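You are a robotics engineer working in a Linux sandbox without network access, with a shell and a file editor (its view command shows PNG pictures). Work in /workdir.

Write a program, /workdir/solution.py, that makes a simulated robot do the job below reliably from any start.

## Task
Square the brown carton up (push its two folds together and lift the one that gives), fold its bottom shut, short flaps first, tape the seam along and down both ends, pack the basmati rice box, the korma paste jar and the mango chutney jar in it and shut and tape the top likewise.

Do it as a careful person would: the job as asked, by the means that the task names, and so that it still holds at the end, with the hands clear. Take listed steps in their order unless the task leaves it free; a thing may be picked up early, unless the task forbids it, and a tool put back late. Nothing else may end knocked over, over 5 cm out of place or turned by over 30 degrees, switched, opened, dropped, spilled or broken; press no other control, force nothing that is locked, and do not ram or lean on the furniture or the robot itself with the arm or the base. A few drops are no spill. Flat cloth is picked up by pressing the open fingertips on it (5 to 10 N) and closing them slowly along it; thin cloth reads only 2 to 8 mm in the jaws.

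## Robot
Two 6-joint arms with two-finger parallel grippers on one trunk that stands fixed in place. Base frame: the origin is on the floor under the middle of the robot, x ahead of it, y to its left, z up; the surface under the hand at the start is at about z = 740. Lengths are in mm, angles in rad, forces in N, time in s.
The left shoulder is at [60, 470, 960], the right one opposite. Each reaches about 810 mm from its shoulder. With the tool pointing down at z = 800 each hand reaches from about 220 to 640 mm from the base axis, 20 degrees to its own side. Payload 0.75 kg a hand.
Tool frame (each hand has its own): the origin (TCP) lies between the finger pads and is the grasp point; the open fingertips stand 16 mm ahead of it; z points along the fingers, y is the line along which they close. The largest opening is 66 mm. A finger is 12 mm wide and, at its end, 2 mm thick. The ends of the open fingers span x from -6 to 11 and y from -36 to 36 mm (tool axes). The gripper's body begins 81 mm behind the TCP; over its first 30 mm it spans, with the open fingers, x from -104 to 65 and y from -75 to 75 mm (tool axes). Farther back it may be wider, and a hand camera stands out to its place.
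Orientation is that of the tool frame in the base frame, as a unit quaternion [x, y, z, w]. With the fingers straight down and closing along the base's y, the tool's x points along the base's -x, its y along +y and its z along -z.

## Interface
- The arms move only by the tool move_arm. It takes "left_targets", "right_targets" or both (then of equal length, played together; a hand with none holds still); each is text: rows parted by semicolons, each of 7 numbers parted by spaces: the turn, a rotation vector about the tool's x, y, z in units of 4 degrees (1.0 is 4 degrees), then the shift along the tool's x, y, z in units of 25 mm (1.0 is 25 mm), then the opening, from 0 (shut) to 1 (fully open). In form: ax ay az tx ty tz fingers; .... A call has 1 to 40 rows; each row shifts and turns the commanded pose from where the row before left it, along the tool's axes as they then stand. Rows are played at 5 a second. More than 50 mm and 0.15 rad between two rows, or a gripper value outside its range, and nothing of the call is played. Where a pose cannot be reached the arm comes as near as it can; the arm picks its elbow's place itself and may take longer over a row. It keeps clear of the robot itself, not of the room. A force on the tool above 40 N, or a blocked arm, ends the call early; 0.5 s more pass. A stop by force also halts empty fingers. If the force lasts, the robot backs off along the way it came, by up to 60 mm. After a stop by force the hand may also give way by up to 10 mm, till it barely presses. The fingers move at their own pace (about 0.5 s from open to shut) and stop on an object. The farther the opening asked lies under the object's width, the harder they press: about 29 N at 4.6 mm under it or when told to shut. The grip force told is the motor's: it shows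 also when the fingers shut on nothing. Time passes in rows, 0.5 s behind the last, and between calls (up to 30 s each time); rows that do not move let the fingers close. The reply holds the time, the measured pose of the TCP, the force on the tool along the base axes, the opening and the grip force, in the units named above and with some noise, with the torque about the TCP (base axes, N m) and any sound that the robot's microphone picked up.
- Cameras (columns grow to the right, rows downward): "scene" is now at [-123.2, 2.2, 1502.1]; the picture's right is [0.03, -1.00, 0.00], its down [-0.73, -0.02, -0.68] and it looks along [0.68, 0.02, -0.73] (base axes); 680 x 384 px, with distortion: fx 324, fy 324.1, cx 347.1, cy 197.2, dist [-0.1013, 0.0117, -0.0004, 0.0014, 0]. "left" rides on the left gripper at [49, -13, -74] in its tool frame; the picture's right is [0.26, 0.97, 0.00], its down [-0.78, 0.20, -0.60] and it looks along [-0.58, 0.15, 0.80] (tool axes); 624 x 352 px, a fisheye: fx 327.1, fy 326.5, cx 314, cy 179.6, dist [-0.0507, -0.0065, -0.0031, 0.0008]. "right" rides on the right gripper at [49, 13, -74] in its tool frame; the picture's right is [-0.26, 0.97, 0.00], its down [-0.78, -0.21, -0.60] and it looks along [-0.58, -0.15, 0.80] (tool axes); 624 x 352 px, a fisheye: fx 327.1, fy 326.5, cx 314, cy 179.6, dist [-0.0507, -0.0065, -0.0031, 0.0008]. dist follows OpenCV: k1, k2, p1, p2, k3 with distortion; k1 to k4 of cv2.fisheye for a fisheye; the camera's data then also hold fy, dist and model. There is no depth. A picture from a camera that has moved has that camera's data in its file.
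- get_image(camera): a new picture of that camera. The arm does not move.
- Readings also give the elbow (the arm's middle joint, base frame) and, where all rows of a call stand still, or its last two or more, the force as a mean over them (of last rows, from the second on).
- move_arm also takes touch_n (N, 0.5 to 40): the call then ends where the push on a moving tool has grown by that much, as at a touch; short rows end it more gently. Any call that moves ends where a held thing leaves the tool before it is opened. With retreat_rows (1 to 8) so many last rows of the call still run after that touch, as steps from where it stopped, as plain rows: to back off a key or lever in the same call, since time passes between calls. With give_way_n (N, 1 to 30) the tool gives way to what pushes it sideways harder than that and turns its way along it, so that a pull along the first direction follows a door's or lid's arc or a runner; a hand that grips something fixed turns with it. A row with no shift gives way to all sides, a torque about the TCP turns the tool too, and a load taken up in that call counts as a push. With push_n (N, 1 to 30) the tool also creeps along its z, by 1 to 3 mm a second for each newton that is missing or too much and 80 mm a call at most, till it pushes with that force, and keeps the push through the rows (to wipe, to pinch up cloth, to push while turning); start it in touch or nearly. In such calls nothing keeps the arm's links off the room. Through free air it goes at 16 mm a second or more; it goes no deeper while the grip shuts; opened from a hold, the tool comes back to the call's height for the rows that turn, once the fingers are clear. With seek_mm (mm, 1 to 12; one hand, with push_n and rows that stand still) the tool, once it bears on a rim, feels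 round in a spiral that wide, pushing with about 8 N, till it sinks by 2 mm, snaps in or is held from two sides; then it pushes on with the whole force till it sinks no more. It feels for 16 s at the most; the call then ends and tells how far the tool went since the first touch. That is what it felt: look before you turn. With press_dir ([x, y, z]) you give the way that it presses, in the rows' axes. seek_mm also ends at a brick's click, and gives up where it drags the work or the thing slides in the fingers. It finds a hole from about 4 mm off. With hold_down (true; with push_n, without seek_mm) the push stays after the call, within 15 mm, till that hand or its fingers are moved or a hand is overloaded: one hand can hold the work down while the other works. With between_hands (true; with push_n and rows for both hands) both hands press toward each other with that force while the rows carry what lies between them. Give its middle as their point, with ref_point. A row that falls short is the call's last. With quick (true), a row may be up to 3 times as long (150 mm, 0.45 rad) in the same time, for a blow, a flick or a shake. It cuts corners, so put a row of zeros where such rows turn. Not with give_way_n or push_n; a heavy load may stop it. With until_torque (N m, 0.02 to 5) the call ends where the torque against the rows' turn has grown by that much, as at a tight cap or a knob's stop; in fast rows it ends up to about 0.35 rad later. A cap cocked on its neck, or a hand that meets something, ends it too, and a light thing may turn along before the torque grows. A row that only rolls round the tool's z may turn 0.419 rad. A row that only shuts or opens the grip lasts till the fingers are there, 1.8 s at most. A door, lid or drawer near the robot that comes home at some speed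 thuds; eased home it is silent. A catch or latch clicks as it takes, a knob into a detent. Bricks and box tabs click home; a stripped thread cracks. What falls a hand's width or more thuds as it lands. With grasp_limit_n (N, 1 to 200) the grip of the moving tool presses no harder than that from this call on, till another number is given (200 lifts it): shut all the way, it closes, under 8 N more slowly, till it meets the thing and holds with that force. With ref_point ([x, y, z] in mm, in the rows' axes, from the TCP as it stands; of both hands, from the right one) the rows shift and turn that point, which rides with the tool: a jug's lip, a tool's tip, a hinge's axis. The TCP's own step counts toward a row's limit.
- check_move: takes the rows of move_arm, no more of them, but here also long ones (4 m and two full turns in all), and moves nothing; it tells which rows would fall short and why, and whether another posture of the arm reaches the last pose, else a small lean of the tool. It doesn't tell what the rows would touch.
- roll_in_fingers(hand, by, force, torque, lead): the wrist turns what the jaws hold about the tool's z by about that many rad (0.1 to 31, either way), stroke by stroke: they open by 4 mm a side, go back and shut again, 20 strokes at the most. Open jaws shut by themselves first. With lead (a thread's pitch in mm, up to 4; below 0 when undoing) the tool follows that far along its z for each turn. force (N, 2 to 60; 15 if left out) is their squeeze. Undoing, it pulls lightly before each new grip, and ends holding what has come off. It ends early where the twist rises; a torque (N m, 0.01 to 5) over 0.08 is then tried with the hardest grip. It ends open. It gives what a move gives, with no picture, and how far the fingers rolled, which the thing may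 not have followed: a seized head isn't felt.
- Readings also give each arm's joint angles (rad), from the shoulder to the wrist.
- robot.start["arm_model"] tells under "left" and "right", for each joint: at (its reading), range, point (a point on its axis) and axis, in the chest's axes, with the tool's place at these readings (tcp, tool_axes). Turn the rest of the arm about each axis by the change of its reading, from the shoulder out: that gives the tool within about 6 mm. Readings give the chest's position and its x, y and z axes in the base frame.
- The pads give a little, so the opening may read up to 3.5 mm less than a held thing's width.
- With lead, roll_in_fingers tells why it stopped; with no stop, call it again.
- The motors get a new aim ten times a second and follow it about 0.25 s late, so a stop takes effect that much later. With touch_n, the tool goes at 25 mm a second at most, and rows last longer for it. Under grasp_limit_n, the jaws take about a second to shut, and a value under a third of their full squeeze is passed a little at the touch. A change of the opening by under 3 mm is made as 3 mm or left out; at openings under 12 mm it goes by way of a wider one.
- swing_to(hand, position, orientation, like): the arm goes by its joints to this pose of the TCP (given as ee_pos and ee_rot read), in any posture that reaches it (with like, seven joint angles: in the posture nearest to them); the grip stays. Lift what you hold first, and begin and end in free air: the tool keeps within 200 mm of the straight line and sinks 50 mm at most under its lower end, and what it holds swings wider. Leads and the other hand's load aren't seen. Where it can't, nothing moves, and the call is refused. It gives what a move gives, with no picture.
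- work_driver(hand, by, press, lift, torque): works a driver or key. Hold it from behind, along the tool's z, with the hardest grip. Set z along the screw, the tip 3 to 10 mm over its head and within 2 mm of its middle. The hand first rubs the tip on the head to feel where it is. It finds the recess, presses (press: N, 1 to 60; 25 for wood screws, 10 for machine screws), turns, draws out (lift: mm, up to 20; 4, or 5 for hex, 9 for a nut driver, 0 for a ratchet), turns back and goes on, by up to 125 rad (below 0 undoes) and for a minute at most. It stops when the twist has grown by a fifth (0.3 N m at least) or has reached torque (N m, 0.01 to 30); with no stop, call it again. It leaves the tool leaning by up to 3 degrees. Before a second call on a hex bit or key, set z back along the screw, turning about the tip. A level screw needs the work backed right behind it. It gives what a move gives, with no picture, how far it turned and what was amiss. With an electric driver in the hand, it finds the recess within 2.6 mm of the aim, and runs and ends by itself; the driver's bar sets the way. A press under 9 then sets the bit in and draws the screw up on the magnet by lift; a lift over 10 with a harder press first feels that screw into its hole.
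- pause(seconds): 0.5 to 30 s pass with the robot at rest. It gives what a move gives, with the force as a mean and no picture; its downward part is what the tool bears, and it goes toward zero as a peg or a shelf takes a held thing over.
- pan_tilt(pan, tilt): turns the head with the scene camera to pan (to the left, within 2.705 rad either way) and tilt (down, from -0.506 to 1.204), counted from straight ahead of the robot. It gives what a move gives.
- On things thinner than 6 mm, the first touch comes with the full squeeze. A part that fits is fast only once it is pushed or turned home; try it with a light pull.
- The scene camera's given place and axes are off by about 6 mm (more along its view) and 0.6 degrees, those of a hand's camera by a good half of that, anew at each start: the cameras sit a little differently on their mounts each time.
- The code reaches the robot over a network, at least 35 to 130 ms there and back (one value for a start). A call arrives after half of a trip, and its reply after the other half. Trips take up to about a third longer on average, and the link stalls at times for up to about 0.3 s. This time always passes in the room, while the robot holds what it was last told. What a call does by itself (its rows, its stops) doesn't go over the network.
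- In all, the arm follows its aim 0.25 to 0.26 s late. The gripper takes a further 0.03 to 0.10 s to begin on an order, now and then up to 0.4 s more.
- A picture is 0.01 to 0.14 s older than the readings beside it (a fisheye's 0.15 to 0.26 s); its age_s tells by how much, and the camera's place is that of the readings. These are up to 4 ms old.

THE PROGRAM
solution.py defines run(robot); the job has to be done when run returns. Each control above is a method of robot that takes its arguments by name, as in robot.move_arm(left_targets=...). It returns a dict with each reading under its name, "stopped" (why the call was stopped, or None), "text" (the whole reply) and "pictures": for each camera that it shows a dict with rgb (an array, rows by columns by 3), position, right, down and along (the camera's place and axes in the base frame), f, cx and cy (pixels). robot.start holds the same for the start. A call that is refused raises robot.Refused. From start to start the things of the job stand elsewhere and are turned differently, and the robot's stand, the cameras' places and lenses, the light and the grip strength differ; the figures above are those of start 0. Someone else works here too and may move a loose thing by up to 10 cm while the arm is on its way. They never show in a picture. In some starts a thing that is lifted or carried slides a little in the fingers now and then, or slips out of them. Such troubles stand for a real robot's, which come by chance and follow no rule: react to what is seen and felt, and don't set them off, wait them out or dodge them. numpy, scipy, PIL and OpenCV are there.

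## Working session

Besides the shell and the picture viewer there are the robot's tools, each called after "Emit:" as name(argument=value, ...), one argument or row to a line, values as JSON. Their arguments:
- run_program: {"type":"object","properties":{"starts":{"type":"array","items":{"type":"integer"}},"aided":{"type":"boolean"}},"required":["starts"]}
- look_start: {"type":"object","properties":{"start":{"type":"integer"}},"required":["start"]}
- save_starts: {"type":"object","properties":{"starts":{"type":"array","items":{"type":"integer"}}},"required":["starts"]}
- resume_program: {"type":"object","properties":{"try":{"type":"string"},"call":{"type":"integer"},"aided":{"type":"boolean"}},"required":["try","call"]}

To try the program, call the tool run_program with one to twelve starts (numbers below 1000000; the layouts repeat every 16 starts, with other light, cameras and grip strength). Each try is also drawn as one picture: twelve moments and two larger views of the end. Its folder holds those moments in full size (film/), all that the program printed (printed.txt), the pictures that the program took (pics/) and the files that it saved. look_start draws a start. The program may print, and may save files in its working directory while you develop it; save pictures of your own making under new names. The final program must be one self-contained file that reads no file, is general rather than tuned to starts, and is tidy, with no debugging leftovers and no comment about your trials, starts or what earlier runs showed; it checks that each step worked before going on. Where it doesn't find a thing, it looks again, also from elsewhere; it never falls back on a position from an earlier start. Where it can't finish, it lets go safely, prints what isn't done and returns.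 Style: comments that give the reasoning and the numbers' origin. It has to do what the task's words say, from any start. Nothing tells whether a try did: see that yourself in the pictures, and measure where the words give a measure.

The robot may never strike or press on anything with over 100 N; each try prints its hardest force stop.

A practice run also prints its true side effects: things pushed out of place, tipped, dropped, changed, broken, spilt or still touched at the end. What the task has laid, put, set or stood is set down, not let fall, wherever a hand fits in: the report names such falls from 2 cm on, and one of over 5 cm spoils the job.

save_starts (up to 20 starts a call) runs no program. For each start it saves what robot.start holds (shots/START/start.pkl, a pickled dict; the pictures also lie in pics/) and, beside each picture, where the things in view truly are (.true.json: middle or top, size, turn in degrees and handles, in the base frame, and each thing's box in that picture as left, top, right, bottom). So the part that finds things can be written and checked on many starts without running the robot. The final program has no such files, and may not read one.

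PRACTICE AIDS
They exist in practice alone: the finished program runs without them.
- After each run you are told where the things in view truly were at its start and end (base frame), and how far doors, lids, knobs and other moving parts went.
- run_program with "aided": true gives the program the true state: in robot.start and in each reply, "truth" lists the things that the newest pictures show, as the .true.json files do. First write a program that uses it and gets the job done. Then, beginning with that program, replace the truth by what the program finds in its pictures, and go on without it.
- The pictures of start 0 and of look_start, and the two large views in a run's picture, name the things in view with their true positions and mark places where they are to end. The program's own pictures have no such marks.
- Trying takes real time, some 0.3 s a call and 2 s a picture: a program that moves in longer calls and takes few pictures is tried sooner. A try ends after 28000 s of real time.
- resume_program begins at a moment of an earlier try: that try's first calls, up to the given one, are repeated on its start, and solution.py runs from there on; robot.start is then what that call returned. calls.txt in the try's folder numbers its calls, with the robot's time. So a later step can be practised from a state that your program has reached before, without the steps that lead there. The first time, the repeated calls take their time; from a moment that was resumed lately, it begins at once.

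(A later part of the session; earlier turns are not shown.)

```bash
cd /workdir && wc -l src/*.py && cat bld && grep -n "def " src/e_job.py
```

```text
   106 src/a_head.py
   286 src/b_arms.py
    52 src/c_model.py
    82 src/d1_camera.py
   109 src/d1_check.py
   275 src/d2_things.py
   173 src/d3_carton.py
   135 src/d4_eyes.py
  1070 src/e_job.py
  2288 total
#!/usr/bin/env python3
# bld [stop=step] [patience=N] [last=N] [loud=step:level,...] [from=run@call] [x=extra.py] [final]
import sys,glob,os,py_compile
a=dict(x.split('=',1) if '=' in x else (x,1) for x in sys.argv[1:])
src=''.join(open(f).read() for f in sorted(glob.glob('/workdir/src/*.py')))
if 'final' not in a:
    res=None
    if 'from' in a:
        res=[(os.path.basename(sorted(glob.glob(f'/workdir/runs/{r}*'))[0]),int(c)) for r,c in (x.split('@') for x in a['from'].split(','))]
    loud={k:int(v) for k,v in (x.split(':') for x in a.get('loud','').split(',') if x)}
    src+=f"\nRESUME={res!r}; STOP={a.get('stop')!r}; PATIENCE={int(a.get('patience',3))}; LAST={int(a.get('last',99))}; LOUD={loud!r}\n"+open('/workdir/dev/over.py').read()
    if 'x' in a: src+=open(a['x']).read()
open('/workdir/solution.py','w').write(src); py_compile.compile('/workdir/solution.py',doraise=True)
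18:def both(make):
22:def on_flap(hand, frame, outward, half, hinge, angle, radius, lean, camera, gap=6, aside=0):
29:def on_short_flap(hand, frame, stance, angle, radius, lean, push=0, camera=-135, **more):
36:def on_long_flap(hand, frame, stance, angle, radius=60, gap=6, up=0):
43:def pinching(frame, point, pitch, swung=0):
52:    def __init__(self, robot):
64:    def expect(self, **changes):
67:    def look(self, lost=False):
71:    def look_past_hands(self, **changes):
75:    def calibrate(self):
78:    def confirm(self):
83:    def to_do(self):
88:    def next_step(self):
120:    def work(self):
126:    def go_on(self, lost):
141:    def count(self, name):
146:    def put_back(self):
155:    def stand_back(self):
177:    def grip_on(name, good):
185:    def pick(self, name):
217:    def put(self, foot, height, over, aside=np.zeros(3)):
225:        def above(step):
241:    def in_carton(self, point):
244:    def right_good(self):
263:    def tip_up(self, name, edge, way):
275:        def at(ahead, up):
287:    def off_the_work(self, points):
294:    def too_far(self, name):
298:    def in_the_way(self, name):
305:    def parking(self, name, room):
325:    def beyond_grasp(self, name):
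331:    def draw_nearer(self, name, room):
339:        def on_top(ahead, up):
353:    def make_room(self):
365:        def awkward(pose):
380:    def pack(self):
395:    def at_folds(frame, shear=0, push=0, gap=0, up=0, jaws=13):
413:    def land_at_folds(self, frame, hands, **hold):
423:    def through(self, offsets, *ways, **options):
426:    def drag(self, frame, place, spots):
430:        def on_top(frame, up):
451:    def fetch(self):
459:    def span(self):
463:    def close_in(self, frame, hold):
485:    def open_up(self):
494:        def stage(shear, push=0, **more):
513:    def stand_up(self):
521:        def flap(tilt, up=0):
547:    def pinch_short_flaps(self):
556:        def plain(frame, shear, s, angle=0):
564:        def poses(frame, shear, up=0, flaps=(0, 0)):
565:            def pose(h, s):
585:    def steer(self, poses, heights):
597:    def square(self):
617:    def let_crease_set(self):
621:    def catch_up(self, frame):
633:    def fold_short_bottom(self):
647:        def way(hand, *stages, **more):
650:        def by_outer_finger(*stages):
688:    def fold_long_bottom(self):
703:    def splay(self):
712:            def way(*stages):
722:    def fold_top(self):
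726:        def short(hand, *stages, **more):
751:    def slant_of(gun):
755:    def take_gun(self, gun, leaned=True):
764:        def grip_on(gun, up=0, back=0):
785:    def put_gun_back(self):
796:    def turn_gun_over(self, gun):
805:        def on_arc(angle, up=0):
816:    def tidy_gun(self):
831:    def gun_pose(self, frame, u, w, z, tilt):
837:    def gun_in_reach(self, frame, pose):
840:    def roller_at(self, frame):
844:    def roll(self, frame, u=0, w=0, z=0, tilt=0, yaw=0, push=0, step=5, rest=0):
855:    def roller_on_end(self, frame, end, push):
868:    def press_on_end(self, frame, end, push):
875:    def roll_on_end(self, frame, end, push, height):
883:    def tape_up_right_end(self, frame, top):
912:    def tape_along_top(self, frame, top, *stops):
919:    def tape_down_left_end(self, frame, top):
938:    def hold_seam(self, top):
945:        def over(frame):
956:    def tape(self):
979:    def note_tape(self):
984:    def taping_step(self):
991:    def take_by_the_ends(self, w, z):
998:        def poses(frame, w, z, gap=-17):
1009:        def through(*stages, **options):
1016:    def slide_home(self, mm=14, degrees=4):
1030:    def tip_over(self):
1039:    def set_upright(self):
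1042:        def pose(frame, w, z, pitch):
1064:def run(robot):
```

```bash
cd /workdir && sed -n 1,330p src/e_job.py
```

```text
# ------------------------------------------------------------------------------------------------
# The job
# ------------------------------------------------------------------------------------------------

# Where the carton is worked on. Only near this place and turn do both hands reach all its flaps
# and the tape gun both its end walls. The table's edge may be as far out as x = 300.
WORK = Frame((358, -50), 58)
LYING_AT = Frame((415, -85), 0)
STANDING_AT = Frame((352, -50), 0)
# What the carton and the left fingers sweep: while it lies, and while it is turned over.
SWEPT = ([LYING_AT.at(u, w, 0) for u in (-300, 135) for w in (-127, 127)] + [LYING_AT.at(240, 0, 0)]
         + [WORK.at(u, w, 0) for u in (-120, 120) for w in (-90, 170)])

MOST_TRIES = 8


def both(make):
    return {hand: make(hand, SIDE[hand]) for hand in HANDS}


def on_flap(hand, frame, outward, half, hinge, angle, radius, lean, camera, gap=6, aside=0):
    """Fingertips gap mm outside a flap that stands at an angle, radius mm from its hinge."""
    tip = (frame.c + outward * (half - radius * sin(angle) + gap * cos(angle))
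           + Z * (hinge + radius * cos(angle) + gap * sin(angle)) + aside)
    return fingers_at(hand, tip, outward, lean, camera)


def on_short_flap(hand, frame, stance, angle, radius, lean, push=0, camera=-135, **more):
    """Only turned by 45 degrees does the gripper fit between the long flaps."""
    outward = SIDE[hand] * frame.u
    pose = on_flap(hand, frame, outward, HALF_LONG, HINGE[stance] - SHORT_DROP, angle, radius, lean, camera, **more)
    return pose.shifted(overreach(hand, pose.p, -push * outward))


def on_long_flap(hand, frame, stance, angle, radius=60, gap=6, up=0):
    s = SIDE[hand]
    tip = frame.at(s * 18, s * (HALF_SHORT - radius * sin(angle) + gap * cos(angle)),
                   HINGE[stance] + radius * cos(angle) + gap * sin(angle) + up)
    return fingers_at(hand, tip, s * unit(WORK.u + 0.8 * WORK.w), 30, 180)


def pinching(frame, point, pitch, swung=0):
    """Jaws that close on a flap whose hinge runs along u, the fingers pitched down from w."""
    fingers = frame.w * cos(pitch) - Z * sin(pitch)
    return Pose(point, tool_axes(fingers, np.cross(frame.u, fingers)) @ turn(Y, swung))


class Job:
    """Chooses each step from what the eyes see, so a step that has failed comes up again by itself."""

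    def __init__(self, robot):
        self.arms = Arms(robot)
        self.eyes = Eyes(self.arms)
        self.carton = self.expected = Carton(LYING, Frame((420, -150), 0), 2, (0,) * 8)
        self.goods, self.parked, self.packed, self.taped = {}, {}, [], []
        self.handled, self.astray = None, {}       # the good that the left hand is at; where it lost others
        self.lying_at = LYING_AT
        self.good_rest = self.gun_rest = None      # where the thing in a hand goes back to
        self.gun_home, self.gun_moved = None, False
        self.roller = ROLLER
        self.tries = Counter()

    def expect(self, **changes):
        self.expected = self.expected._replace(**changes)

    def look(self, lost=False):
        self.carton = self.expected = self.eyes.carton(self.expected, self.carton, lost)
        return self.carton.frame

    def look_past_hands(self, **changes):
        self.carton = self.expected = self.eyes.carton_by_hands(self.carton._replace(**changes))
        return self.carton.frame

    def calibrate(self):
        self.eyes.calibrate(self.carton)

    def confirm(self):
        """Just before the hands touch: nobody has moved the carton since their ways were planned."""
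        if not self.eyes.carton_by_hands(self.carton, 110).frame.near(self.carton.frame, 14, 6):
            raise Setback("the carton has been moved")

    def to_do(self):
        jobs = [("tape the bottom", BOTTOM_UP in self.taped), *((f"pack the {name}", name in self.packed) for name in GOODS),
                ("tape the top", UPRIGHT in self.taped), ("put the tape gun back", not self.gun_moved)]
        return [job for job, done in jobs if not done]

    def next_step(self):
        carton = self.carton
        bottom, top = carton.flaps[:4], carton.flaps[4:]
        if not self.arms.offsets["left"].any() and self.tries["calibrate"] < 2:
            return self.calibrate
        if self.gun_moved and (self.tries["tidy_gun"] < 4 or UPRIGHT in self.taped):
            return self.tidy_gun
        if self.astray:
            return self.right_good
        if carton.stance == LYING:
            if carton.shear > 17:
                return self.stand_up
            self.goods = self.eyes.goods(GOODS, self.goods)
            if any(map(self.in_the_way, GOODS)):
                return self.make_room
            # The right hand needs 395 mm between the front wall's middle and the tape gun.
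            self.lying_at = Frame((LYING_AT.c[0], max(LYING_AT.c[1], self.eyes.gun().c[1] + 395)), 0)
            return self.open_up if carton.frame.near(self.lying_at, 22, 7) else self.fetch
        if BOTTOM_UP not in self.taped:
            jammed = max(bottom[2:]) < 25 and self.tries["fold_long_bottom"] >= self.tries["fold_short_bottom"]
            if min(bottom[:2]) < 55 or jammed:
                return self.fold_short_bottom
            return self.fold_long_bottom if min(bottom[2:]) < 25 else self.taping_step()
        if carton.stance != UPRIGHT:
            return self.tip_over if carton.stance == BOTTOM_UP else self.set_upright
        if not self.packed and max(top) > -14 and self.tries["splay"] < 2:
            return self.splay
        self.goods = self.eyes.goods([name for name in GOODS if name not in self.packed], self.goods)
        if self.goods:
            return self.make_room if any(map(self.in_the_way, self.goods)) else self.pack
        return self.fold_top if min(top[2:]) < 22 else self.taping_step()

    def work(self):
        self.arms.call("pan_tilt", pan=-0.04, tilt=0.88)
        for hand in HANDS:
            self.arms.put_at(hand, HOME[hand])
        self.go_on(lost=True)

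    def go_on(self, lost):
        while self.to_do():
            name = "look"
            try:
                self.look(lost)
                step = self.next_step()
                name, lost = step.__name__, False
                self.count(name)
                step()
            except Setback as setback:
                print(f"{name}: {setback}")
                self.count("setback")
                self.stand_back()
                lost = True

    def count(self, name):
        self.tries[name] += 1
        if self.tries[name] > MOST_TRIES * (2 if name == "setback" else 1):
            raise GiveUp(f"too many tries at {name.replace('_', ' ')}")

    def put_back(self):
        arms = self.arms
        if self.gun_rest and arms.holds("right"):
            # Drawn straight up, the gun pulls any tape that it has laid across its blade.
            arms.glide({"right": arms.raised("right", TABLE + 400)}, step=12)
            self.put_gun_back()
        if self.good_rest and arms.holds("left"):
            self.put(*self.good_rest, TABLE + 280)

    def stand_back(self):
        """Puts back what the hands carry, at a second try if need be, lets go of the carton and takes the arms home."""
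        arms = self.arms
        for _ in range(2):
            with suppress(Setback):
                self.put_back()
        if self.handled:
            self.astray[self.handled] = level(arms.measured("left").p)
        self.handled = self.good_rest = self.gun_rest = None
        for hand in HANDS:
            with suppress(Setback):
                if arms.holds(hand):
                    arms.let_go({hand: min(1, (arms.width(hand) + 18) / OPENING)})
            with suppress(Setback):
                arms.glide({hand: arms.raised(hand, TABLE + 300)}, step=14)
        for hand in HANDS:
            with suppress(Setback):
                arms.put_at(hand, HOME[hand])

    # --- goods ---------------------------------------------------------------------------------

    @staticmethod
    def grip_on(name, good):
        p = vec(good.p[0], good.p[1], TABLE + 57)
        if name == RICE:
            pose = either_way("left", Pose(p, tool_axes(-Z, heading(good.yaw + 90))), 0)
        else:
            pose = Pose(p, tool_axes(-Z, np.cross(Z, p - SHOULDER["left"])))
        return pose

    def pick(self, name):
        """Takes a good from above; gives how the hand leans on it and how high above its foot the hand holds it."""
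        arms, good = self.arms, self.goods[name]
        self.handled, plain = name, self.grip_on(name, good)
        # Leaned about its fingertips, the hand keeps both of them as far from the top's edges as before.
        grip = within_reach("left", plain, pivot=TIP * Z)
        arms.swing({"left": within_reach("left", grip.shifted(190 * Z)).gripping(1)})
        for _ in range(3):
            hover = grip.shifted(Z * (48 + abs(grip.axes[2, 1]) * OPENING / 2))
            arms.glide({"left": hover}, step=20, rest=1)
            arms.settle({"left": hover.p})
            # Hand and camera share whatever error the calibration has left, so it drops out.
            guess, good = good, self.eyes.good_under_hand(name, good)
            plain = plain.turned(Z, good.yaw - guess.yaw if name == RICE else 0).shifted(level(good.p - guess.p))
            grip = within_reach("left", plain.shifted(np.clip(good.p[2], -8, 8) * Z), pivot=TIP * Z)
            if norm(level(good.p - guess.p)) < 20:
                break
        miss = grip.p - arms.measured("left").p
        arms.glide({"left": Pose(arms.aim["left"].p + level(miss), grip.axes)}, step=8)
        for share in (0.7, 0.3):
            arms.shift({"left": share * miss[2] * Z}, step=8, rest=1)
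            # In free air the hand hangs below its aim.
            if arms.measured("left").p[2] > arms.aim["left"].p[2] + 6:
                raise Setback(f"a finger stands on the {name}")
        arms.settle({"left": grip.p}, weights=(1, 1, 1))
        arms.grip({"left": 0})
        if not 36 < arms.width("left") < 58:
            raise Setback(f"the {name} is not in the jaws")
        held = arms.measured("left").p
        self.good_rest = Pose(level(held) + TABLE * Z, grip.axes), held[2] - TABLE
        return plain.axes.T @ grip.axes, held[2] - TABLE

    def put(self, foot, height, over, aside=np.zeros(3)):
        """Carries the good at the height over, lowers it so far aside of its place, slides it there and sets it down."""
        arms = self.arms
        arms.glide({"left": arms.raised("left", over)}, step=15)
        arms.swing({"left": within_reach("left", foot.shifted(aside + Z * (over - foot.p[2])))}, step=25, spin=6)
        if self.in_carton(foot.p):
            self.confirm()

        def above(step):
            return within_reach("left", foot.shifted(step + height * Z), limit=FULL_STRETCH - 8)

        hover = above(aside + 75 * Z)
        arms.glide({"left": hover}, step=12, rest=1)
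        arms.settle({"left": hover.p})
        low = arms.aim["left"].p - hover.p + 30 * Z
        arms.glide({"left": [above(low + aside), above(low)]}, step=8, rest=1)
        arms.set_down({"left": foot.p[2] + height})
        if arms.measured("left").p[2] > foot.p[2] + height + 22:
            raise Setback(f"the {self.handled} bears on something before it is down")
        self.good_rest = None
        arms.let_go({"left": (arms.width("left") + 11) / OPENING})
        arms.glide({"left": arms.raised("left", over)}, step=12)
        self.handled = None

    def in_carton(self, point):
        return self.carton.stance == UPRIGHT and (abs(self.carton.frame.local(point)[:2]) < (HALF_LONG, HALF_SHORT)).all()

    def right_good(self):
        """A good that has slipped or was missed may lie on its side. It stays astray till it is no longer seen lying."""
        name = next(iter(self.astray))
        place = self.eyes.strayed_to(name, self.astray.pop(name))
        if self.in_carton(place):
            return self.packed.append(name)
        self.handled, self.goods[name] = name, self.goods[name]._replace(p=place)
        room = self.eyes.room(name, self.goods)
        good = self.eyes.lying(name, place)
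        if good:
            ways = [heading(good.yaw + spin) for spin in ((90, -90) if name == RICE else (180,))]
            ends = good.p + 85 * np.array(ways)
            beyond_reach = np.maximum(0, np.linalg.norm(ends - level(SHOULDER["left"]), axis=1) - 560)
            way = ways[np.argmax(np.minimum(room(ends), 70) - beyond_reach / 2)]
            self.tip_up(name, good.p + LYING_HALF * way, way)
            self.astray[name] = good.p
        self.arms.put_at("left", HOME["left"])
        self.handled = None

    def tip_up(self, name, edge, way):
        """Two fingertips, astride a jar, press 10 mm from the top's edge and draw it over the lower one.

        A jar follows them slowly round its arc. The light box slides away instead, unless the stroke is brisk.
        """
        arms, across = self.arms, np.cross(Z, way)
        top, lean, step, *stages = ((45, 10, 49, (8, -4), (54, -16), (80, -13)) if name == RICE else
                                    (49, 20, 5, (8, -4), (20, -10), (30, -20), (40, -27), (58, -16)))
        # On a stroke toward the trunk, the wrist stays back so that the gripper clears the base plate.
        lean += min(0, way[0]) * np.interp(edge[0], (270, 390), (40, 0))
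        plain = either_way("left", Pose(edge + (TABLE + top + TIP) * Z, tool_axes(-Z, across), 28 / OPENING), 0)

        def at(ahead, up):
            return within_reach("left", plain.turned(across, lean, TIP * Z).shifted(ahead * way + up * Z), pivot=TIP * Z)

        hover = at(-10, 26)
        arms.swing({"left": at(-10, 110)})
        arms.glide({"left": hover}, step=15, rest=1)
        arms.settle({"left": hover.p})
        lead = arms.aim["left"].p - hover.p
        arms.glide({"left": at(-10, -4).shifted(lead)}, step=5, rest=1)
        arms.glide({"left": [at(*stage).shifted(lead) for stage in stages]}, step=step, rest=1)
        arms.glide({"left": arms.raised("left", TABLE + 200)}, step=12)

    def off_the_work(self, points):
        """How far each point lies outside what the work sweeps, the flat carton's present place included."""
        corners = SWEPT + [self.carton.frame.at(u, w, 0) for u, w in ((135, -127), (235, 0), (135, 127))
                           if self.carton.stance == LYING]
        hull = cv2.convexHull(np.float32(corners)[:, :2].copy())
        return np.array([-cv2.pointPolygonTest(hull, (p[0], p[1]), True) for p in points])

    def too_far(self, name):
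        """Only with the hand leaned can the arm reach it, and so it couldn't be put into the carton."""
        return stretch("left", self.grip_on(name, self.goods[name])) > STRETCH

    def in_the_way(self, name):
        good = self.goods[name]
        if name in self.parked and norm(good.p - self.parked[name].p) < 25:
            return False
        return self.too_far(name) or (self.carton.stance == LYING and
                                      self.off_the_work(discs(name, good.p, good.yaw)).min() < JAR_RADIUS + 22)

    def parking(self, name, room):
        """The roomiest spot near the work, and outside it, where the hand can take the thing from straight above."""
        x, y = np.mgrid[260:620:8, 100:520:8]
        spots = np.stack([x.ravel(), y.ravel(), 0 * x.ravel()], 1).astype(float)
        reach = np.linalg.norm(spots - level(SHOULDER["left"]), axis=1)
        spots = spots[(reach > 235) & (reach < 550)]
        best = None
        for yaw in (90, 135, 0) if name == RICE else (0,):
            outside = np.min([self.off_the_work(disc) for disc in discs(name, spots, yaw)], 0) - JAR_RADIUS
            free = np.min([room(disc) for disc in discs(name, spots, yaw)], 0) - JAR_RADIUS
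            cost = outside + 10 * np.maximum(0, 30 - free) + 40 * np.maximum(0, 36 - outside) + 1e5 * (free < 10)
            if name in self.parked:
                # It did not get or stay there, so another spot is better.
                cost += 300 * (np.linalg.norm(spots - self.parked[name].p, axis=1) < 40)
            if best is None or cost.min() < best[0]:
                best = cost.min(), Good(spots[cost.argmin()], yaw)
        if best[0] >= 1e4:
            raise Setback(f"there is no room to put the {name} aside")
        return best[1]

    def beyond_grasp(self, name):
        """Leaned sideways by more than 26 degrees, the open jaws no longer fit over it."""
        with suppress(Setback):
            return abs(within_reach("left", self.grip_on(name, self.goods[name]), pivot=TIP * Z).axes[2, 1]) > sin(26)
        return True
```

```bash
cd /workdir && sed -n 745,1070p src/e_job.py
```

```text
        arms.glide(both(lambda h, s: on_long_flap(h, frame, UPRIGHT, 50, up=30)), step=10)
        arms.leave(HANDS, high)

    # --- tape ----------------------------------------------------------------------------------

    @staticmethod
    def slant_of(gun):
        """How far left of the arm's line the gun points. Under 5 degrees, the forearm can't roll as a leaned grip needs."""
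        return wrap(gun.psi - bearing(gun.at(HANDLE_U, -50, 0) - SHOULDER["right"]))

    def take_gun(self, gun, leaned=True):
        """Takes the handle next to the roll, or a flipped gun's near its end, and lifts it."""
        arms = self.arms
        axes = LEANED if leaned else DOWN
        along, height = (HANDLE_END, 11) if gun.flipped else (-50, 17.5)
        slant = self.slant_of(gun)
        home = self.gun_home = self.gun_home or Gun(gun.c, gun.psi + np.clip(slant, 14, 55) - slant)
        self.gun_moved = True

        def grip_on(gun, up=0, back=0):
            pose = Pose(gun.at(HANDLE_U, along - back, TABLE + height - TIP * axes[2, 2] + up), turn(Z, gun.psi) @ axes, 0.9)
            return within_reach("right", pose, limit=FULL_STRETCH - 10, pivot=TIP * Z)

        arms.swing({"right": grip_on(gun, 200)})
        arms.glide({"right": grip_on(gun, 60, 0 if leaned or gun.flipped else 35)}, step=20, rest=1)
        back = grip_on(home).p - grip_on(gun).p, turn(Z, home.psi - gun.psi)
        gun = self.eyes.gun_under_hand(gun)
        # One fingertip ends only 13 mm from the roll, so the hand comes down farther back.
        hover, grip = grip_on(gun, 45, 16), grip_on(gun)
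        arms.glide({"right": hover}, step=8, rest=1)
        arms.settle({"right": hover.p})
        lead = arms.aim["right"].p - hover.p
        arms.glide({"right": [grip_on(gun, 0, 16).shifted(lead), grip.shifted(lead)]}, step=10, rest=1)
        arms.grip({"right": 0})
        if not 17 < arms.width("right") < 27:
            raise Setback("the tape gun's handle is not in the jaws")
        self.gun_rest = Pose(arms.measured("right").p + back[0], back[1] @ grip.axes)
        self.roller = ROLLER
        arms.glide({"right": arms.raised("right", grip.p[2] + 200)}, step=12)

    def put_gun_back(self):
        arms, rest = self.arms, self.gun_rest
        arms.swing({"right": rest.shifted(200 * Z)}, step=25, spin=6)
        arms.glide({"right": rest.shifted(30 * Z)}, step=12, rest=1)
        arms.settle({"right": rest.p})
        arms.set_down({"right": rest.p[2]})
        arms.grip({"right": 0.8})
        self.gun_rest = None
        arms.shift({"right": 150 * Z}, step=15)
        arms.put_at("right", HOME["right"])

    def turn_gun_over(self, gun):
        """Held by the handle's end, the gun hangs nose down, to within 30 degrees for the pads' friction.

        Turned half round with the hand, it is laid back on an arc about its nose.
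        """
        arms, home, length = self.arms, self.gun_home, NOSE - HANDLE_END
        self.take_gun(gun, leaned=False)
        self.gun_rest = None

        def on_arc(angle, up=0):
            p = home.at(HANDLE_U, NOSE - length * sin(angle), TABLE + 32 * sin(angle) + length * cos(angle) + up)
            return within_reach("right", Pose(p, turn(Z, home.psi) @ LEANED))

        arms.glide({"right": arms.raised("right", TABLE + length + 40)}, step=12)
        arms.swing({"right": on_arc(22, 45)}, step=15, spin=5)
        arms.glide({"right": [on_arc(angle) for angle in range(30, 91, 10)]}, step=10, rest=1)
        arms.let_go({"right": 0.8})
        arms.shift({"right": 150 * Z}, step=15)
        arms.put_at("right", HOME["right"])

    def tidy_gun(self):
        """The gun shifts in the jaws at work and may slip out of them: it is set right if it lies far off or awkwardly.

        Only from straight above does the hand reach a handle that points any way.
        """
        gun = self.eyes.gun()
        handy = 8 < self.slant_of(gun) < 65
        if gun.flipped:
            self.turn_gun_over(gun)
        elif handy and gun.near(self.gun_home, 32, 18):
            self.gun_moved = False
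        else:
            self.take_gun(gun, leaned=handy)
            self.put_gun_back()

    def gun_pose(self, frame, u, w, z, tilt):
        """The hand's pose for a place of the roller, the gun's nose tilted from straight down toward the left end."""
        nose = -Z * cos(tilt) + frame.u * sin(tilt)
        axes = tool_axes(frame.w, np.cross(frame.w, nose)) @ turn(Y, GUN_LEAN)
        return self.gun_in_reach(frame, Pose(frame.at(u, w, z) - axes @ self.roller, axes))

    def gun_in_reach(self, frame, pose):
        return within_reach("right", pose, frame.u, FULL_STRETCH - 4, self.roller)

    def roller_at(self, frame):
        pose = self.arms.measured("right")
        return frame.local(pose.p + pose.axes @ self.roller)

    def roll(self, frame, u=0, w=0, z=0, tilt=0, yaw=0, push=0, step=5, rest=0):
        """Shifts the roller and turns the gun about it; with push, pressing down with so many N all the way."""
        arms, aim = self.arms, self.arms.aim["right"]
        goal = aim.turned(aim.axes @ ROLLER_AXLE, tilt, self.roller).turned(Z, yaw, self.roller)
        goal = self.gun_in_reach(frame, goal.shifted(u * frame.u + w * frame.w + z * Z))
        pressing = dict(push_n=push, press_dir=(-aim.axes[2]).tolist()) if push else {}
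        arms.glide({"right": goal}, step=step, spin=3, rest=rest, **pressing)
        if push:
            # The robot has crept by an untold way; the push takes an aim some 8 mm under the hand.
            arms.aim["right"] = arms.aim["right"].shifted(Z * (arms.measured("right").p[2] - 8 - goal.p[2]))

    def roller_on_end(self, frame, end, push):
        """Pressed on an end wall (1: left, -1: right), the gun swings in the jaws.

        Gives the roller's true w and z, and how much farther the hand must aim to press with push N. The
        hand's lag behind its aim, less 4 mm for friction, is a surer gauge of that than the force's reading.
        """
        hand, aim = self.arms.measured("right").p, self.arms.aim["right"].p
        lag = end * frame.u @ (hand - aim) - 4
        u, w, z = self.roller_at(frame)
        lever = vec(u, w, z) - frame.local(hand)
        swung = np.clip(HALF_LONG + CARD + ROLLER_RADIUS - end * u, 0, max(0, 0.75 * lag))
        return w, z - end * swung * lever[0] / lever[2], frame.u @ overreach("right", hand, push * frame.u) - lag

    def press_on_end(self, frame, end, push):
        gap = end * self.roller_at(frame)[0] - HALF_LONG - CARD - ROLLER_RADIUS
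        for more in (gap, 3, 3):
            missing = self.roller_on_end(frame, end, push)[2]
            if missing > 2:
                self.roll(frame, u=-end * (missing + more), step=4)

    def roll_on_end(self, frame, end, push, height):
        """Rolls on to that height; tells whether tape was heard coming off the roll."""
        w, z, missing = self.roller_on_end(frame, end, push)
        if end * (z - height) <= 3:
            return False
        self.roll(frame, u=-end * min(4, missing), w=-0.3 * w, z=height - z, step=4)
        return self.arms.heard("rip")

    def tape_up_right_end(self, frame, top):
        """The gun lays tape only while its nose is less than 70 degrees from square to the card.

        As it swings in the jaws, it also twists and would bear on its side plate, so it is turned the other way.
        Tape that has stuck is heard ripping off the roll; till then, the roller begins again and presses harder.
        """
        arms = self.arms
        arms.swing({"right": self.gun_pose(frame, -175, -60, top + 20, 25)}, step=25, spin=6)
        for push in (7, 9, 11):
            arms.glide({"right": self.gun_pose(frame, -175, 0, top - 5, 25)}, step=12, rest=1)
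            self.roller = self.eyes.roller(self.roller, 20)
            self.roll(frame, *(vec(-145, 2, top - TAPE_DOWN + 16) - self.roller_at(frame)), tilt=13, yaw=-TWIST, step=8, rest=1)
            self.press_on_end(frame, -1, push)
            if any([self.roll_on_end(frame, -1, push, top - depth) for depth in (28, 16)]):
                break
        else:
            raise Setback("the tape does not stick to the right end")
        # Eased off first, or the arm would spring so far over the edge that the tape leaves a gap.
        for u, z, yaw in ((-102, 4, 0), (-95, 22, TWIST)):
            aim, (_, w, height) = arms.aim["right"], self.roller_at(frame)
            self.roll(frame, u - frame.local(aim.p + aim.axes @ self.roller)[0], -0.5 * max(0, w), top + z - height,
                      tilt=-14, yaw=yaw)
        # Tape spans the seam only if laid within 12 mm of it, and pressing down shifts the roller by 5 mm.
        self.roller = self.eyes.roller(self.roller, 4)
        miss = -4 - self.roller_at(frame)[1]
        if abs(miss) > 5:
            self.roll(frame, w=miss, rest=1)
        self.roll(frame, z=-8, push=4, step=3, rest=6)

    def tape_along_top(self, frame, top, *stops):
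        for stop in stops:
            u, w, _ = self.roller_at(frame)
            self.roll(frame, u=stop - u, w=np.clip(0.7 * (2 - w), -12, 12), push=3.5, step=6)
            if self.roller_at(frame)[2] < top:
                raise Setback("the roller sinks between the flaps")

    def tape_down_left_end(self, frame, top):
        """The gun is tilted in the air, so far that its blade clears the wall. Drawn off upward, it cuts the tape."""
        arms = self.arms
        self.roll(frame, z=25, rest=1)
        self.roll(frame, u=12, tilt=-39)
        self.roll(frame, u=12, tilt=-39, rest=1)
        for u, step in ((144, 8), (138, 5)):
            self.roll(frame, *(vec(u, 4, top - 6) - self.roller_at(frame)), step=step, rest=1)
        # At 7 N the carton, now held off its middle, would turn away.
        self.press_on_end(frame, 1, 5)
        for depth in (40, TAPE_DOWN, TAPE_DOWN):
            self.roll_on_end(frame, 1, 5, top - depth)
        self.roll(frame, u=15 + frame.u @ (arms.measured("right").p - arms.aim["right"].p), z=10, rest=1)
        arms.glide({"right": [arms.aim["right"].turned(frame.w, 12 * k).shifted(36 * k * Z - 2 * k * k * frame.w)
                              for k in range(1, 5)]}, spin=3, rest=1)
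        arms.put_at("right", arms.measured("right"))
        arms.glide({"right": [self.gun_pose(frame, 170, 0, top + 70, -10), self.gun_pose(frame, 60, -150, top + 80, 0)]},
                   step=18)

    def hold_seam(self, top):
        """The open left fingers press one long flap down each, and draw them together.

        The flaps' edges stand 37 mm apart and the fingertips only 68, so the hand's own camera centers them.
        """
        arms = self.arms

        def over(frame):
            return fingers_at("left", frame.at(72, 0, top + 75), frame.u, 30, 0, grip=1)

        arms.come({"left": over(self.carton.frame)}, top + 100)
        self.confirm()
        arms.settle({"left": over(self.eyes.carton_under_hand("left", self.carton)).p})
        arms.shift({"left": -82 * Z}, step=8, rest=1)
        arms.grip({"left": 44 / OPENING})
        if arms.width("left") > 50:
            raise Setback("a flap stands between the left fingers")

    def tape(self):
        """One strip, from the right end to the left one, while the left hand holds the flaps and the carton down."""
        self.slide_home()
        arms, gun, top = self.arms, self.eyes.gun(), HINGE[self.carton.stance] + 2
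        self.hold_seam(top)
        self.expect(flaps=SHUT[self.carton.stance])
        frame = self.eyes.carton_by_hands(self.expected).frame
        self.take_gun(gun)
        self.tape_up_right_end(frame, top)
        self.tape_along_top(frame, top, -45, 15)
        # The tape now holds the flaps, and the left hand moves out of the roller's way.
        arms.shift({"left": 45 * Z}, step=12)
        beside = fingers_at("left", frame.at(45, 52, top + 35), frame.w, 45, 0, grip=1)
        arms.glide({"left": beside}, step=12, spin=5, rest=1)
        arms.settle({"left": beside.p})
        arms.shift({"left": -47 * Z}, step=8, rest=1)
        frame = self.eyes.carton_by_hands(self.expected).frame
        self.roller = self.eyes.roller(self.roller, 4)
        self.tape_along_top(frame, top, 60, 104)
        self.tape_down_left_end(frame, top)
        arms.leave(["left"], top + 100)
        self.put_gun_back()

    def note_tape(self):
        self.carton = self.expected = self.carton._replace(flaps=SHUT[self.carton.stance])
        self.taped.append(self.carton.stance)
        self.tries["tape"] = self.tries["tidy_gun"] = 0

    def taping_step(self):
        """The strip is good if it covers the seam and runs 36 mm, a third of the wall, or more down both ends."""
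        seam, *ends = self.eyes.tape_on(self.carton)
        return self.note_tape if seam > 0.95 and min(ends) >= 36 else self.tape

    # --- turning over --------------------------------------------------------------------------

    def take_by_the_ends(self, w, z):
        """Squeezes the end walls between two fingertips, 17 mm of overreach giving about 10 N.

        Gives a function that moves the fingertips through stages of frame, w, z and gap from the walls.
        """
        arms, frame = self.arms, self.carton.frame

        def poses(frame, w, z, gap=-17):
            return both(lambda h, s: fingers_at(h, frame.at(s * (HALF_LONG + CARD + gap), w, z),
                                                frame.u if s > 0 else -unit(frame.u + 0.5 * frame.w),
                                                35, -90 if s > 0 else 180))

        hover = poses(frame, w, z, 22)
        arms.come(hover, HINGE[self.carton.stance] + 100)
        arms.settle({h: pose.p for h, pose in hover.items()}, weights=(1, 1, 1), within=7)
        self.confirm()
        offset = {h: arms.aim[h].p - hover[h].p for h in HANDS}

        def through(*stages, **options):
            ways = [poses(*stage) for stage in stages]
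            arms.glide({h: [way[h].shifted(offset[h]) for way in ways] for h in HANDS}, **options)

        through((frame, w, z), step=5, rest=2)
        return through

    def slide_home(self, mm=14, degrees=4):
        """Slides the carton back to its place when the work has pushed it so far off."""
        for _ in range(3):
            frame = self.carton.frame
            if frame.near(WORK, mm, degrees):
                return
            z = HINGE[self.carton.stance] - 22
            through = self.take_by_the_ends(0, z)
            self.expect(frame=WORK)
            through((WORK, 4, z), step=6, spin=2, rest=1)
            through((WORK, 4, z, 25), step=7)
            self.arms.leave(HANDS, HINGE[self.carton.stance] + 100)
            self.look()

    def tip_over(self):
        frame, w, z = self.carton.frame, -60, TABLE + 113
        through = self.take_by_the_ends(w, z)
        self.expect(stance=ON_SIDE, frame=Frame(WORK.at(0, 35, 0), WORK.psi))
        through(*[(frame, w + dw, z + dz) for dw, dz in ((2, 15), (7, 30), (20, 50), (45, 72), (75, 85))], step=5, rest=2)
        through((WORK, 10, TABLE + 105 - w), (WORK, 10, TABLE + 78 - w), step=7, spin=2, rest=1)
        through((WORK, 10, TABLE + 80 - w, 25), step=8)
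        self.arms.leave(HANDS, TABLE + 230)

    def set_upright(self):
        arms, frame = self.arms, self.carton.frame

        def pose(frame, w, z, pitch):
            p, axes, _ = pinching(frame, frame.at(0, w, z), pitch, -22)
            return within_reach("right", Pose(p, axes @ turn(Z, 180)), axes[:, 1])

        before = pose(frame, -HALF_WALL - 105, 912, 40).gripping(1)
        arms.swing({"right": pose(frame, -HALF_WALL - 110, 1000, 45).gripping(1)})
        arms.glide({"right": before}, step=20, rest=1)
        arms.settle({"right": before.p}, weights=(1, 1, 1))
        self.confirm()
        self.expect(stance=UPRIGHT, frame=WORK)
        arms.shift({"right": 48 * frame.w - 12 * Z}, step=10, rest=1)
        arms.grip({"right": 0})
        if arms.width("right") < 1.5:
            raise Setback("the top flap is not in the jaws")
        arms.glide({"right": [pose(frame, -HALF_WALL - 50, 950, 58), pose(frame, -HALF_WALL - 15, 1005, 80),
                              pose(WORK, -36, 1015, 88)]}, step=10, spin=4, rest=2)
        arms.glide({"right": [pose(WORK, w, z, pitch) for w, z, pitch in
                              ((-26, 980, 88), (23, 960, 86), (60, 930, 82), (77, 903, 77))]}, step=8, rest=1)
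        arms.let_go({"right": 0.6})
        arms.leave(["right"], TABLE + 220)


def run(robot):
    job = Job(robot)
    try:
        job.work()
    except Exception as reason:     # whatever it is, the hands must not be left holding anything
        job.stand_back()
        print(f"Stopped: {reason}. Not done: {', '.join(job.to_do())}.")
```

```bash
cd /workdir && ./bld final && wc solution.py && grep -n "print(\|open(\|pickle\|imwrite" solution.py
```

```text
  2288  15072 118958 solution.py
1354:                print(f"{name}: {setback}")
2288:        print(f"Stopped: {reason}. Not done: {', '.join(job.to_do())}.")
```

Emit:
run_program(
  starts=[140,141,142,143,144,145,146,147,148,149,150,151],
)

```text
start 140: the program ran to its end; ended at 1144 s after 540 calls; force stops 0; side effects: none; picture: runs/164_start140/film.png
truly, at the start (base frame, mm): brown carton middle [445.0, -205.0, 742.0], turned -90.0 degrees; basmati rice box middle [308.0, 101.0, 773.0], turned 82.0 degrees; brown carton inside top [400.0, -205.0, 818.0], turned -90.0 degrees; korma paste jar middle [505.0, 160.0, 773.0], turned 32.0 degrees; mango chutney jar middle [455.0, 0.0, 773.0], turned -84.0 degrees; lid middle [455.0, 0.0, 802.0], turned -84.0 degrees; lid middle [505.0, 160.0, 802.0], turned 32.0 degrees; gold star middle [445.0, 245.0, 777.0], turned -90.0 degrees; wooden bead middle [380.0, 306.0, 752.0], turned 90.0 degrees; brown carton left bottom flap middle [360.0, -170.0, 748.0], turned to 0.0 degrees (shut 90.0, open 0.0); brown carton front bottom flap middle [356.0, -205.0, 742.0], turned to 0.0 degrees (shut 90.0, open 0.0); red candle middle [532.0, 273.0, 773.0], turned 90.0 degrees; wooden bead middle [442.0, 337.0, 752.0], turned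 90.0 degrees; brown carton left wall middle [445.0, -170.0, 748.0], turned to 2.0 degrees (shut 90.0, open 0.0); wooden bead middle [380.0, 368.0, 752.0], turned 90.0 degrees; white candle middle [532.0, 318.0, 773.0], turned 90.0 degrees
truly, at the end (base frame, mm): brown carton middle [394.0, 12.0, 792.0], turned -32.0 degrees; wooden bead middle [380.0, 430.0, 752.0], turned 90.0 degrees; wooden bead middle [380.0, 368.0, 752.0], turned 90.0 degrees; wooden bead middle [442.0, 399.0, 752.0], turned 90.0 degrees; wooden bead middle [380.0, 306.0, 752.0], turned 90.0 degrees; wooden bead middle [442.0, 337.0, 752.0], turned 90.0 degrees; red tape gun middle [462.0, -625.0, 769.0], turned 15.0 degrees; red candle middle [532.0, 408.0, 773.0], turned 90.0 degrees; red tree stand middle [485.0, 610.0, 855.0], turned -90.0 degrees; white candle middle [532.0, 363.0, 773.0], turned 90.0 degrees; gold star middle [445.0, 245.0, 777.0], turned -90.0 degrees; white candle middle [532.0, 318.0, 773.0], turned 90.0 degrees; red candle middle [577.0, 408.0, 773.0], turned 90.0 degrees; red candle middle [577.0, 363.0, 773.0], turned 90.0 degrees; red candle middle [532.0, 273.0, 773.0], turned 90.0 degrees; candle holder middle [555.0, 340.0, 748.0], turned -90.0 degrees
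truly, parts that move: brown carton left bottom flap turns from 90 (shut) to 0 (open) degrees: 0 at the start, 0 to 150.2 on the way, 89.8 at the end; brown carton front bottom flap turns from 90 (shut) to 0 (open) degrees: 0 at the start, 0 to 90.5 on the way, 90 at the end; brown carton left wall turns from 90 (shut) to 0 (open) degrees: 2 at the start, 2 to 135 on the way, 89.3 at the end; brown carton back bottom flap turns from 90 (shut) to 0 (open) degrees: 0 at the start, -4.1 to 90.5 on the way, 90 at the end; brown carton back wall turns from 90 (shut) to 0 (open) degrees: 178 at the start, 45 to 178 on the way, 90.7 at the end; brown carton left top flap turns from 90 (shut) to 0 (open) degrees: 0 at the start, -74.2 to 109.8 on the way, 90 at the end; brown carton front top flap turns from 90 (shut) to 0 (open) degrees: 0 at the start, -66.3 to 90.4 on the way, 90.3 at the end; brown carton back top flap turns from 90 (shut) to 0 (open) degrees: 0 at the start, -80.7 to 90.8 on the way, 90.2 at the end
tape: the roller sinks between the flaps

start 141: the program ran to its end; ended at 1022 s after 476 calls; force stops 0; side effects: none; picture: runs/164_start141/film.png
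truly, at the start (base frame, mm): brown carton middle [445.0, -55.0, 742.0], turned -90.0 degrees; basmati rice box middle [524.0, 259.0, 773.0], turned -13.0 degrees; brown carton inside top [400.0, -55.0, 818.0], turned -90.0 degrees; korma paste jar middle [334.0, 209.0, 773.0], turned 10.0 degrees; mango chutney jar middle [411.0, 149.0, 773.0], turned 102.0 degrees; lid middle [334.0, 209.0, 802.0], turned 10.0 degrees; lid middle [411.0, 149.0, 802.0], turned 102.0 degrees; brown carton left bottom flap middle [360.0, -20.0, 748.0], turned to 0.0 degrees (shut 90.0, open 0.0); brown carton front bottom flap middle [356.0, -55.0, 742.0], turned to 0.0 degrees (shut 90.0, open 0.0); brown carton left wall middle [445.0, -20.0, 748.0], turned to 2.0 degrees (shut 90.0, open 0.0); brown carton back bottom flap middle [356.0, -205.0, 751.0], turned to 0.0 degrees (shut 90.0, open 0.0); brown carton back wall middle [445.0, -205.0, 751.0], turned to 178.0 degrees (shut 90.0, open 0.0); gold star middle [445.0, 395.0, 777.0], turned -90.0 degrees; brown carton left top flap middle [530.0, -20.0, 748.0], turned to 0.0 degrees (shut 90.0, open 0.0); brown carton front top flap middle [534.0, -55.0, 742.0], turned to 0.0 degrees (shut 90.0, open 0.0); brown carton back top flap middle [534.0, -205.0, 751.0], turned to 0.0 degrees (shut 90.0, open 0.0)
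truly, at the end (base frame, mm): brown carton middle [389.0, 14.0, 792.0], turned -31.0 degrees; wooden bead middle [380.0, 456.0, 752.0], turned 90.0 degrees; wooden bead middle [380.0, 518.0, 752.0], turned 90.0 degrees; gold star middle [445.0, 395.0, 777.0], turned -90.0 degrees; wooden bead middle [380.0, 580.0, 752.0], turned 90.0 degrees; wooden bead middle [442.0, 487.0, 752.0], turned 90.0 degrees; red tape gun middle [468.0, -468.0, 769.0], turned 10.0 degrees; wooden bead middle [442.0, 549.0, 752.0], turned 90.0 degrees; white candle middle [532.0, 468.0, 773.0], turned 90.0 degrees; white candle middle [532.0, 513.0, 773.0], turned 90.0 degrees; red candle middle [532.0, 423.0, 773.0], turned 90.0 degrees; red candle middle [532.0, 558.0, 773.0], turned 90.0 degrees; white candle middle [577.0, 468.0, 773.0], turned 90.0 degrees; red candle middle [577.0, 513.0, 773.0], turned 90.0 degrees; white candle middle [577.0, 423.0, 773.0], turned 90.0 degrees; candle holder middle [555.0, 490.0, 748.0], turned -90.0 degrees
truly, parts that move: brown carton left bottom flap turns from 90 (shut) to 0 (open) degrees: 0 at the start, 0 to 150.6 on the way, 89.7 at the end; brown carton front bottom flap turns from 90 (shut) to 0 (open) degrees: 0 at the start, -0.7 to 90.4 on the way, 90 at the end; brown carton left wall turns from 90 (shut) to 0 (open) degrees: 2 at the start, 2 to 135 on the way, 87.4 at the end; brown carton back bottom flap turns from 90 (shut) to 0 (open) degrees: 0 at the start, -2.8 to 90.4 on the way, 90 at the end; brown carton back wall turns from 90 (shut) to 0 (open) degrees: 178 at the start, 45 to 178 on the way, 92.6 at the end; brown carton left top flap turns from 90 (shut) to 0 (open) degrees: 0 at the start, -70.5 to 109.2 on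 the way, 90 at the end; brown carton front top flap turns from 90 (shut) to 0 (open) degrees: 0 at the start, -78.8 to 90.3 on the way, 90.3 at the end; brown carton back top flap turns from 90 (shut) to 0 (open) degrees: 0 at the start, -76.6 to 90.4 on the way, 90.2 at the end
pack: stopped in row 6 (left hand): the held thing left the tool; the commanded pose is now the measured one

start 142: the program ran to its end; ended at 1034 s after 481 calls; force stops 0; side effects: none; picture: runs/164_start142/film.png
truly, at the start (base frame, mm): brown carton middle [445.0, -105.0, 742.0], turned -90.0 degrees; basmati rice box middle [484.0, 146.0, 773.0], turned 132.0 degrees; brown carton inside top [400.0, -105.0, 818.0], turned -90.0 degrees; korma paste jar middle [313.0, 103.0, 773.0], turned 172.0 degrees; mango chutney jar middle [619.0, 138.0, 773.0], turned -79.0 degrees; lid middle [313.0, 103.0, 802.0], turned 172.0 degrees; brown carton left bottom flap middle [360.0, -70.0, 748.0], turned to 0.0 degrees (shut 90.0, open 0.0); brown carton front bottom flap middle [356.0, -105.0, 742.0], turned to 0.0 degrees (shut 90.0, open 0.0); brown carton left wall middle [445.0, -70.0, 748.0], turned to 2.0 degrees (shut 90.0, open 0.0); brown carton back bottom flap middle [356.0, -255.0, 751.0], turned to 0.0 degrees (shut 90.0, open 0.0); brown carton back wall middle [445.0, -255.0, 751.0], turned to 178.0 degrees (shut 90.0, open 0.0); brown carton left top flap middle [530.0, -70.0, 748.0], turned to 0.0 degrees (shut 90.0, open 0.0); brown carton front top flap middle [534.0, -105.0, 742.0], turned to 0.0 degrees (shut 90.0, open 0.0); brown carton back top flap middle [534.0, -255.0, 751.0], turned to 0.0 degrees (shut 90.0, open 0.0); gold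 star middle [445.0, 345.0, 777.0], turned -90.0 degrees; lid middle [619.0, 138.0, 802.0], turned -79.0 degrees
truly, at the end (base frame, mm): brown carton middle [392.0, 13.0, 792.0], turned -31.0 degrees; wooden bead middle [380.0, 468.0, 752.0], turned 90.0 degrees; wooden bead middle [380.0, 530.0, 752.0], turned 90.0 degrees; wooden bead middle [380.0, 406.0, 752.0], turned 90.0 degrees; wooden bead middle [442.0, 499.0, 752.0], turned 90.0 degrees; wooden bead middle [442.0, 437.0, 752.0], turned 90.0 degrees; red tape gun middle [459.0, -519.0, 769.0], turned 11.0 degrees; gold star middle [445.0, 345.0, 777.0], turned -90.0 degrees; white candle middle [532.0, 463.0, 773.0], turned 90.0 degrees; red candle middle [532.0, 508.0, 773.0], turned 90.0 degrees; white candle middle [532.0, 418.0, 773.0], turned 90.0 degrees; red candle middle [532.0, 373.0, 773.0], turned 90.0 degrees; red candle middle [577.0, 463.0, 773.0], turned 90.0 degrees; red candle middle [577.0, 508.0, 773.0], turned 90.0 degrees; white candle middle [577.0, 418.0, 773.0], turned 90.0 degrees; candle holder middle [555.0, 440.0, 748.0], turned -90.0 degrees
truly, parts that move: brown carton left bottom flap turns from 90 (shut) to 0 (open) degrees: 0 at the start, 0 to 151.7 on the way, 89.9 at the end; brown carton front bottom flap turns from 90 (shut) to 0 (open) degrees: 0 at the start, 0 to 90.6 on the way, 90 at the end; brown carton left wall turns from 90 (shut) to 0 (open) degrees: 2 at the start, 2 to 135 on the way, 88.6 at the end; brown carton back bottom flap turns from 90 (shut) to 0 (open) degrees: 0 at the start, -2.6 to 90.6 on the way, 90 at the end; brown carton back wall turns from 90 (shut) to 0 (open) degrees: 178 at the start, 45 to 178 on the way, 91.4 at the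 end; brown carton left top flap turns from 90 (shut) to 0 (open) degrees: 0 at the start, -71.6 to 109.8 on the way, 90 at the end; brown carton front top flap turns from 90 (shut) to 0 (open) degrees: 0 at the start, -76.4 to 90.4 on the way, 90.3 at the end; brown carton back top flap turns from 90 (shut) to 0 (open) degrees: 0 at the start, -76.8 to 90.4 on the way, 90.2 at the end

start 143: the program ran to its end; ended at 1079 s after 513 calls; force stops 0; side effects: none; picture: runs/164_start143/film.png
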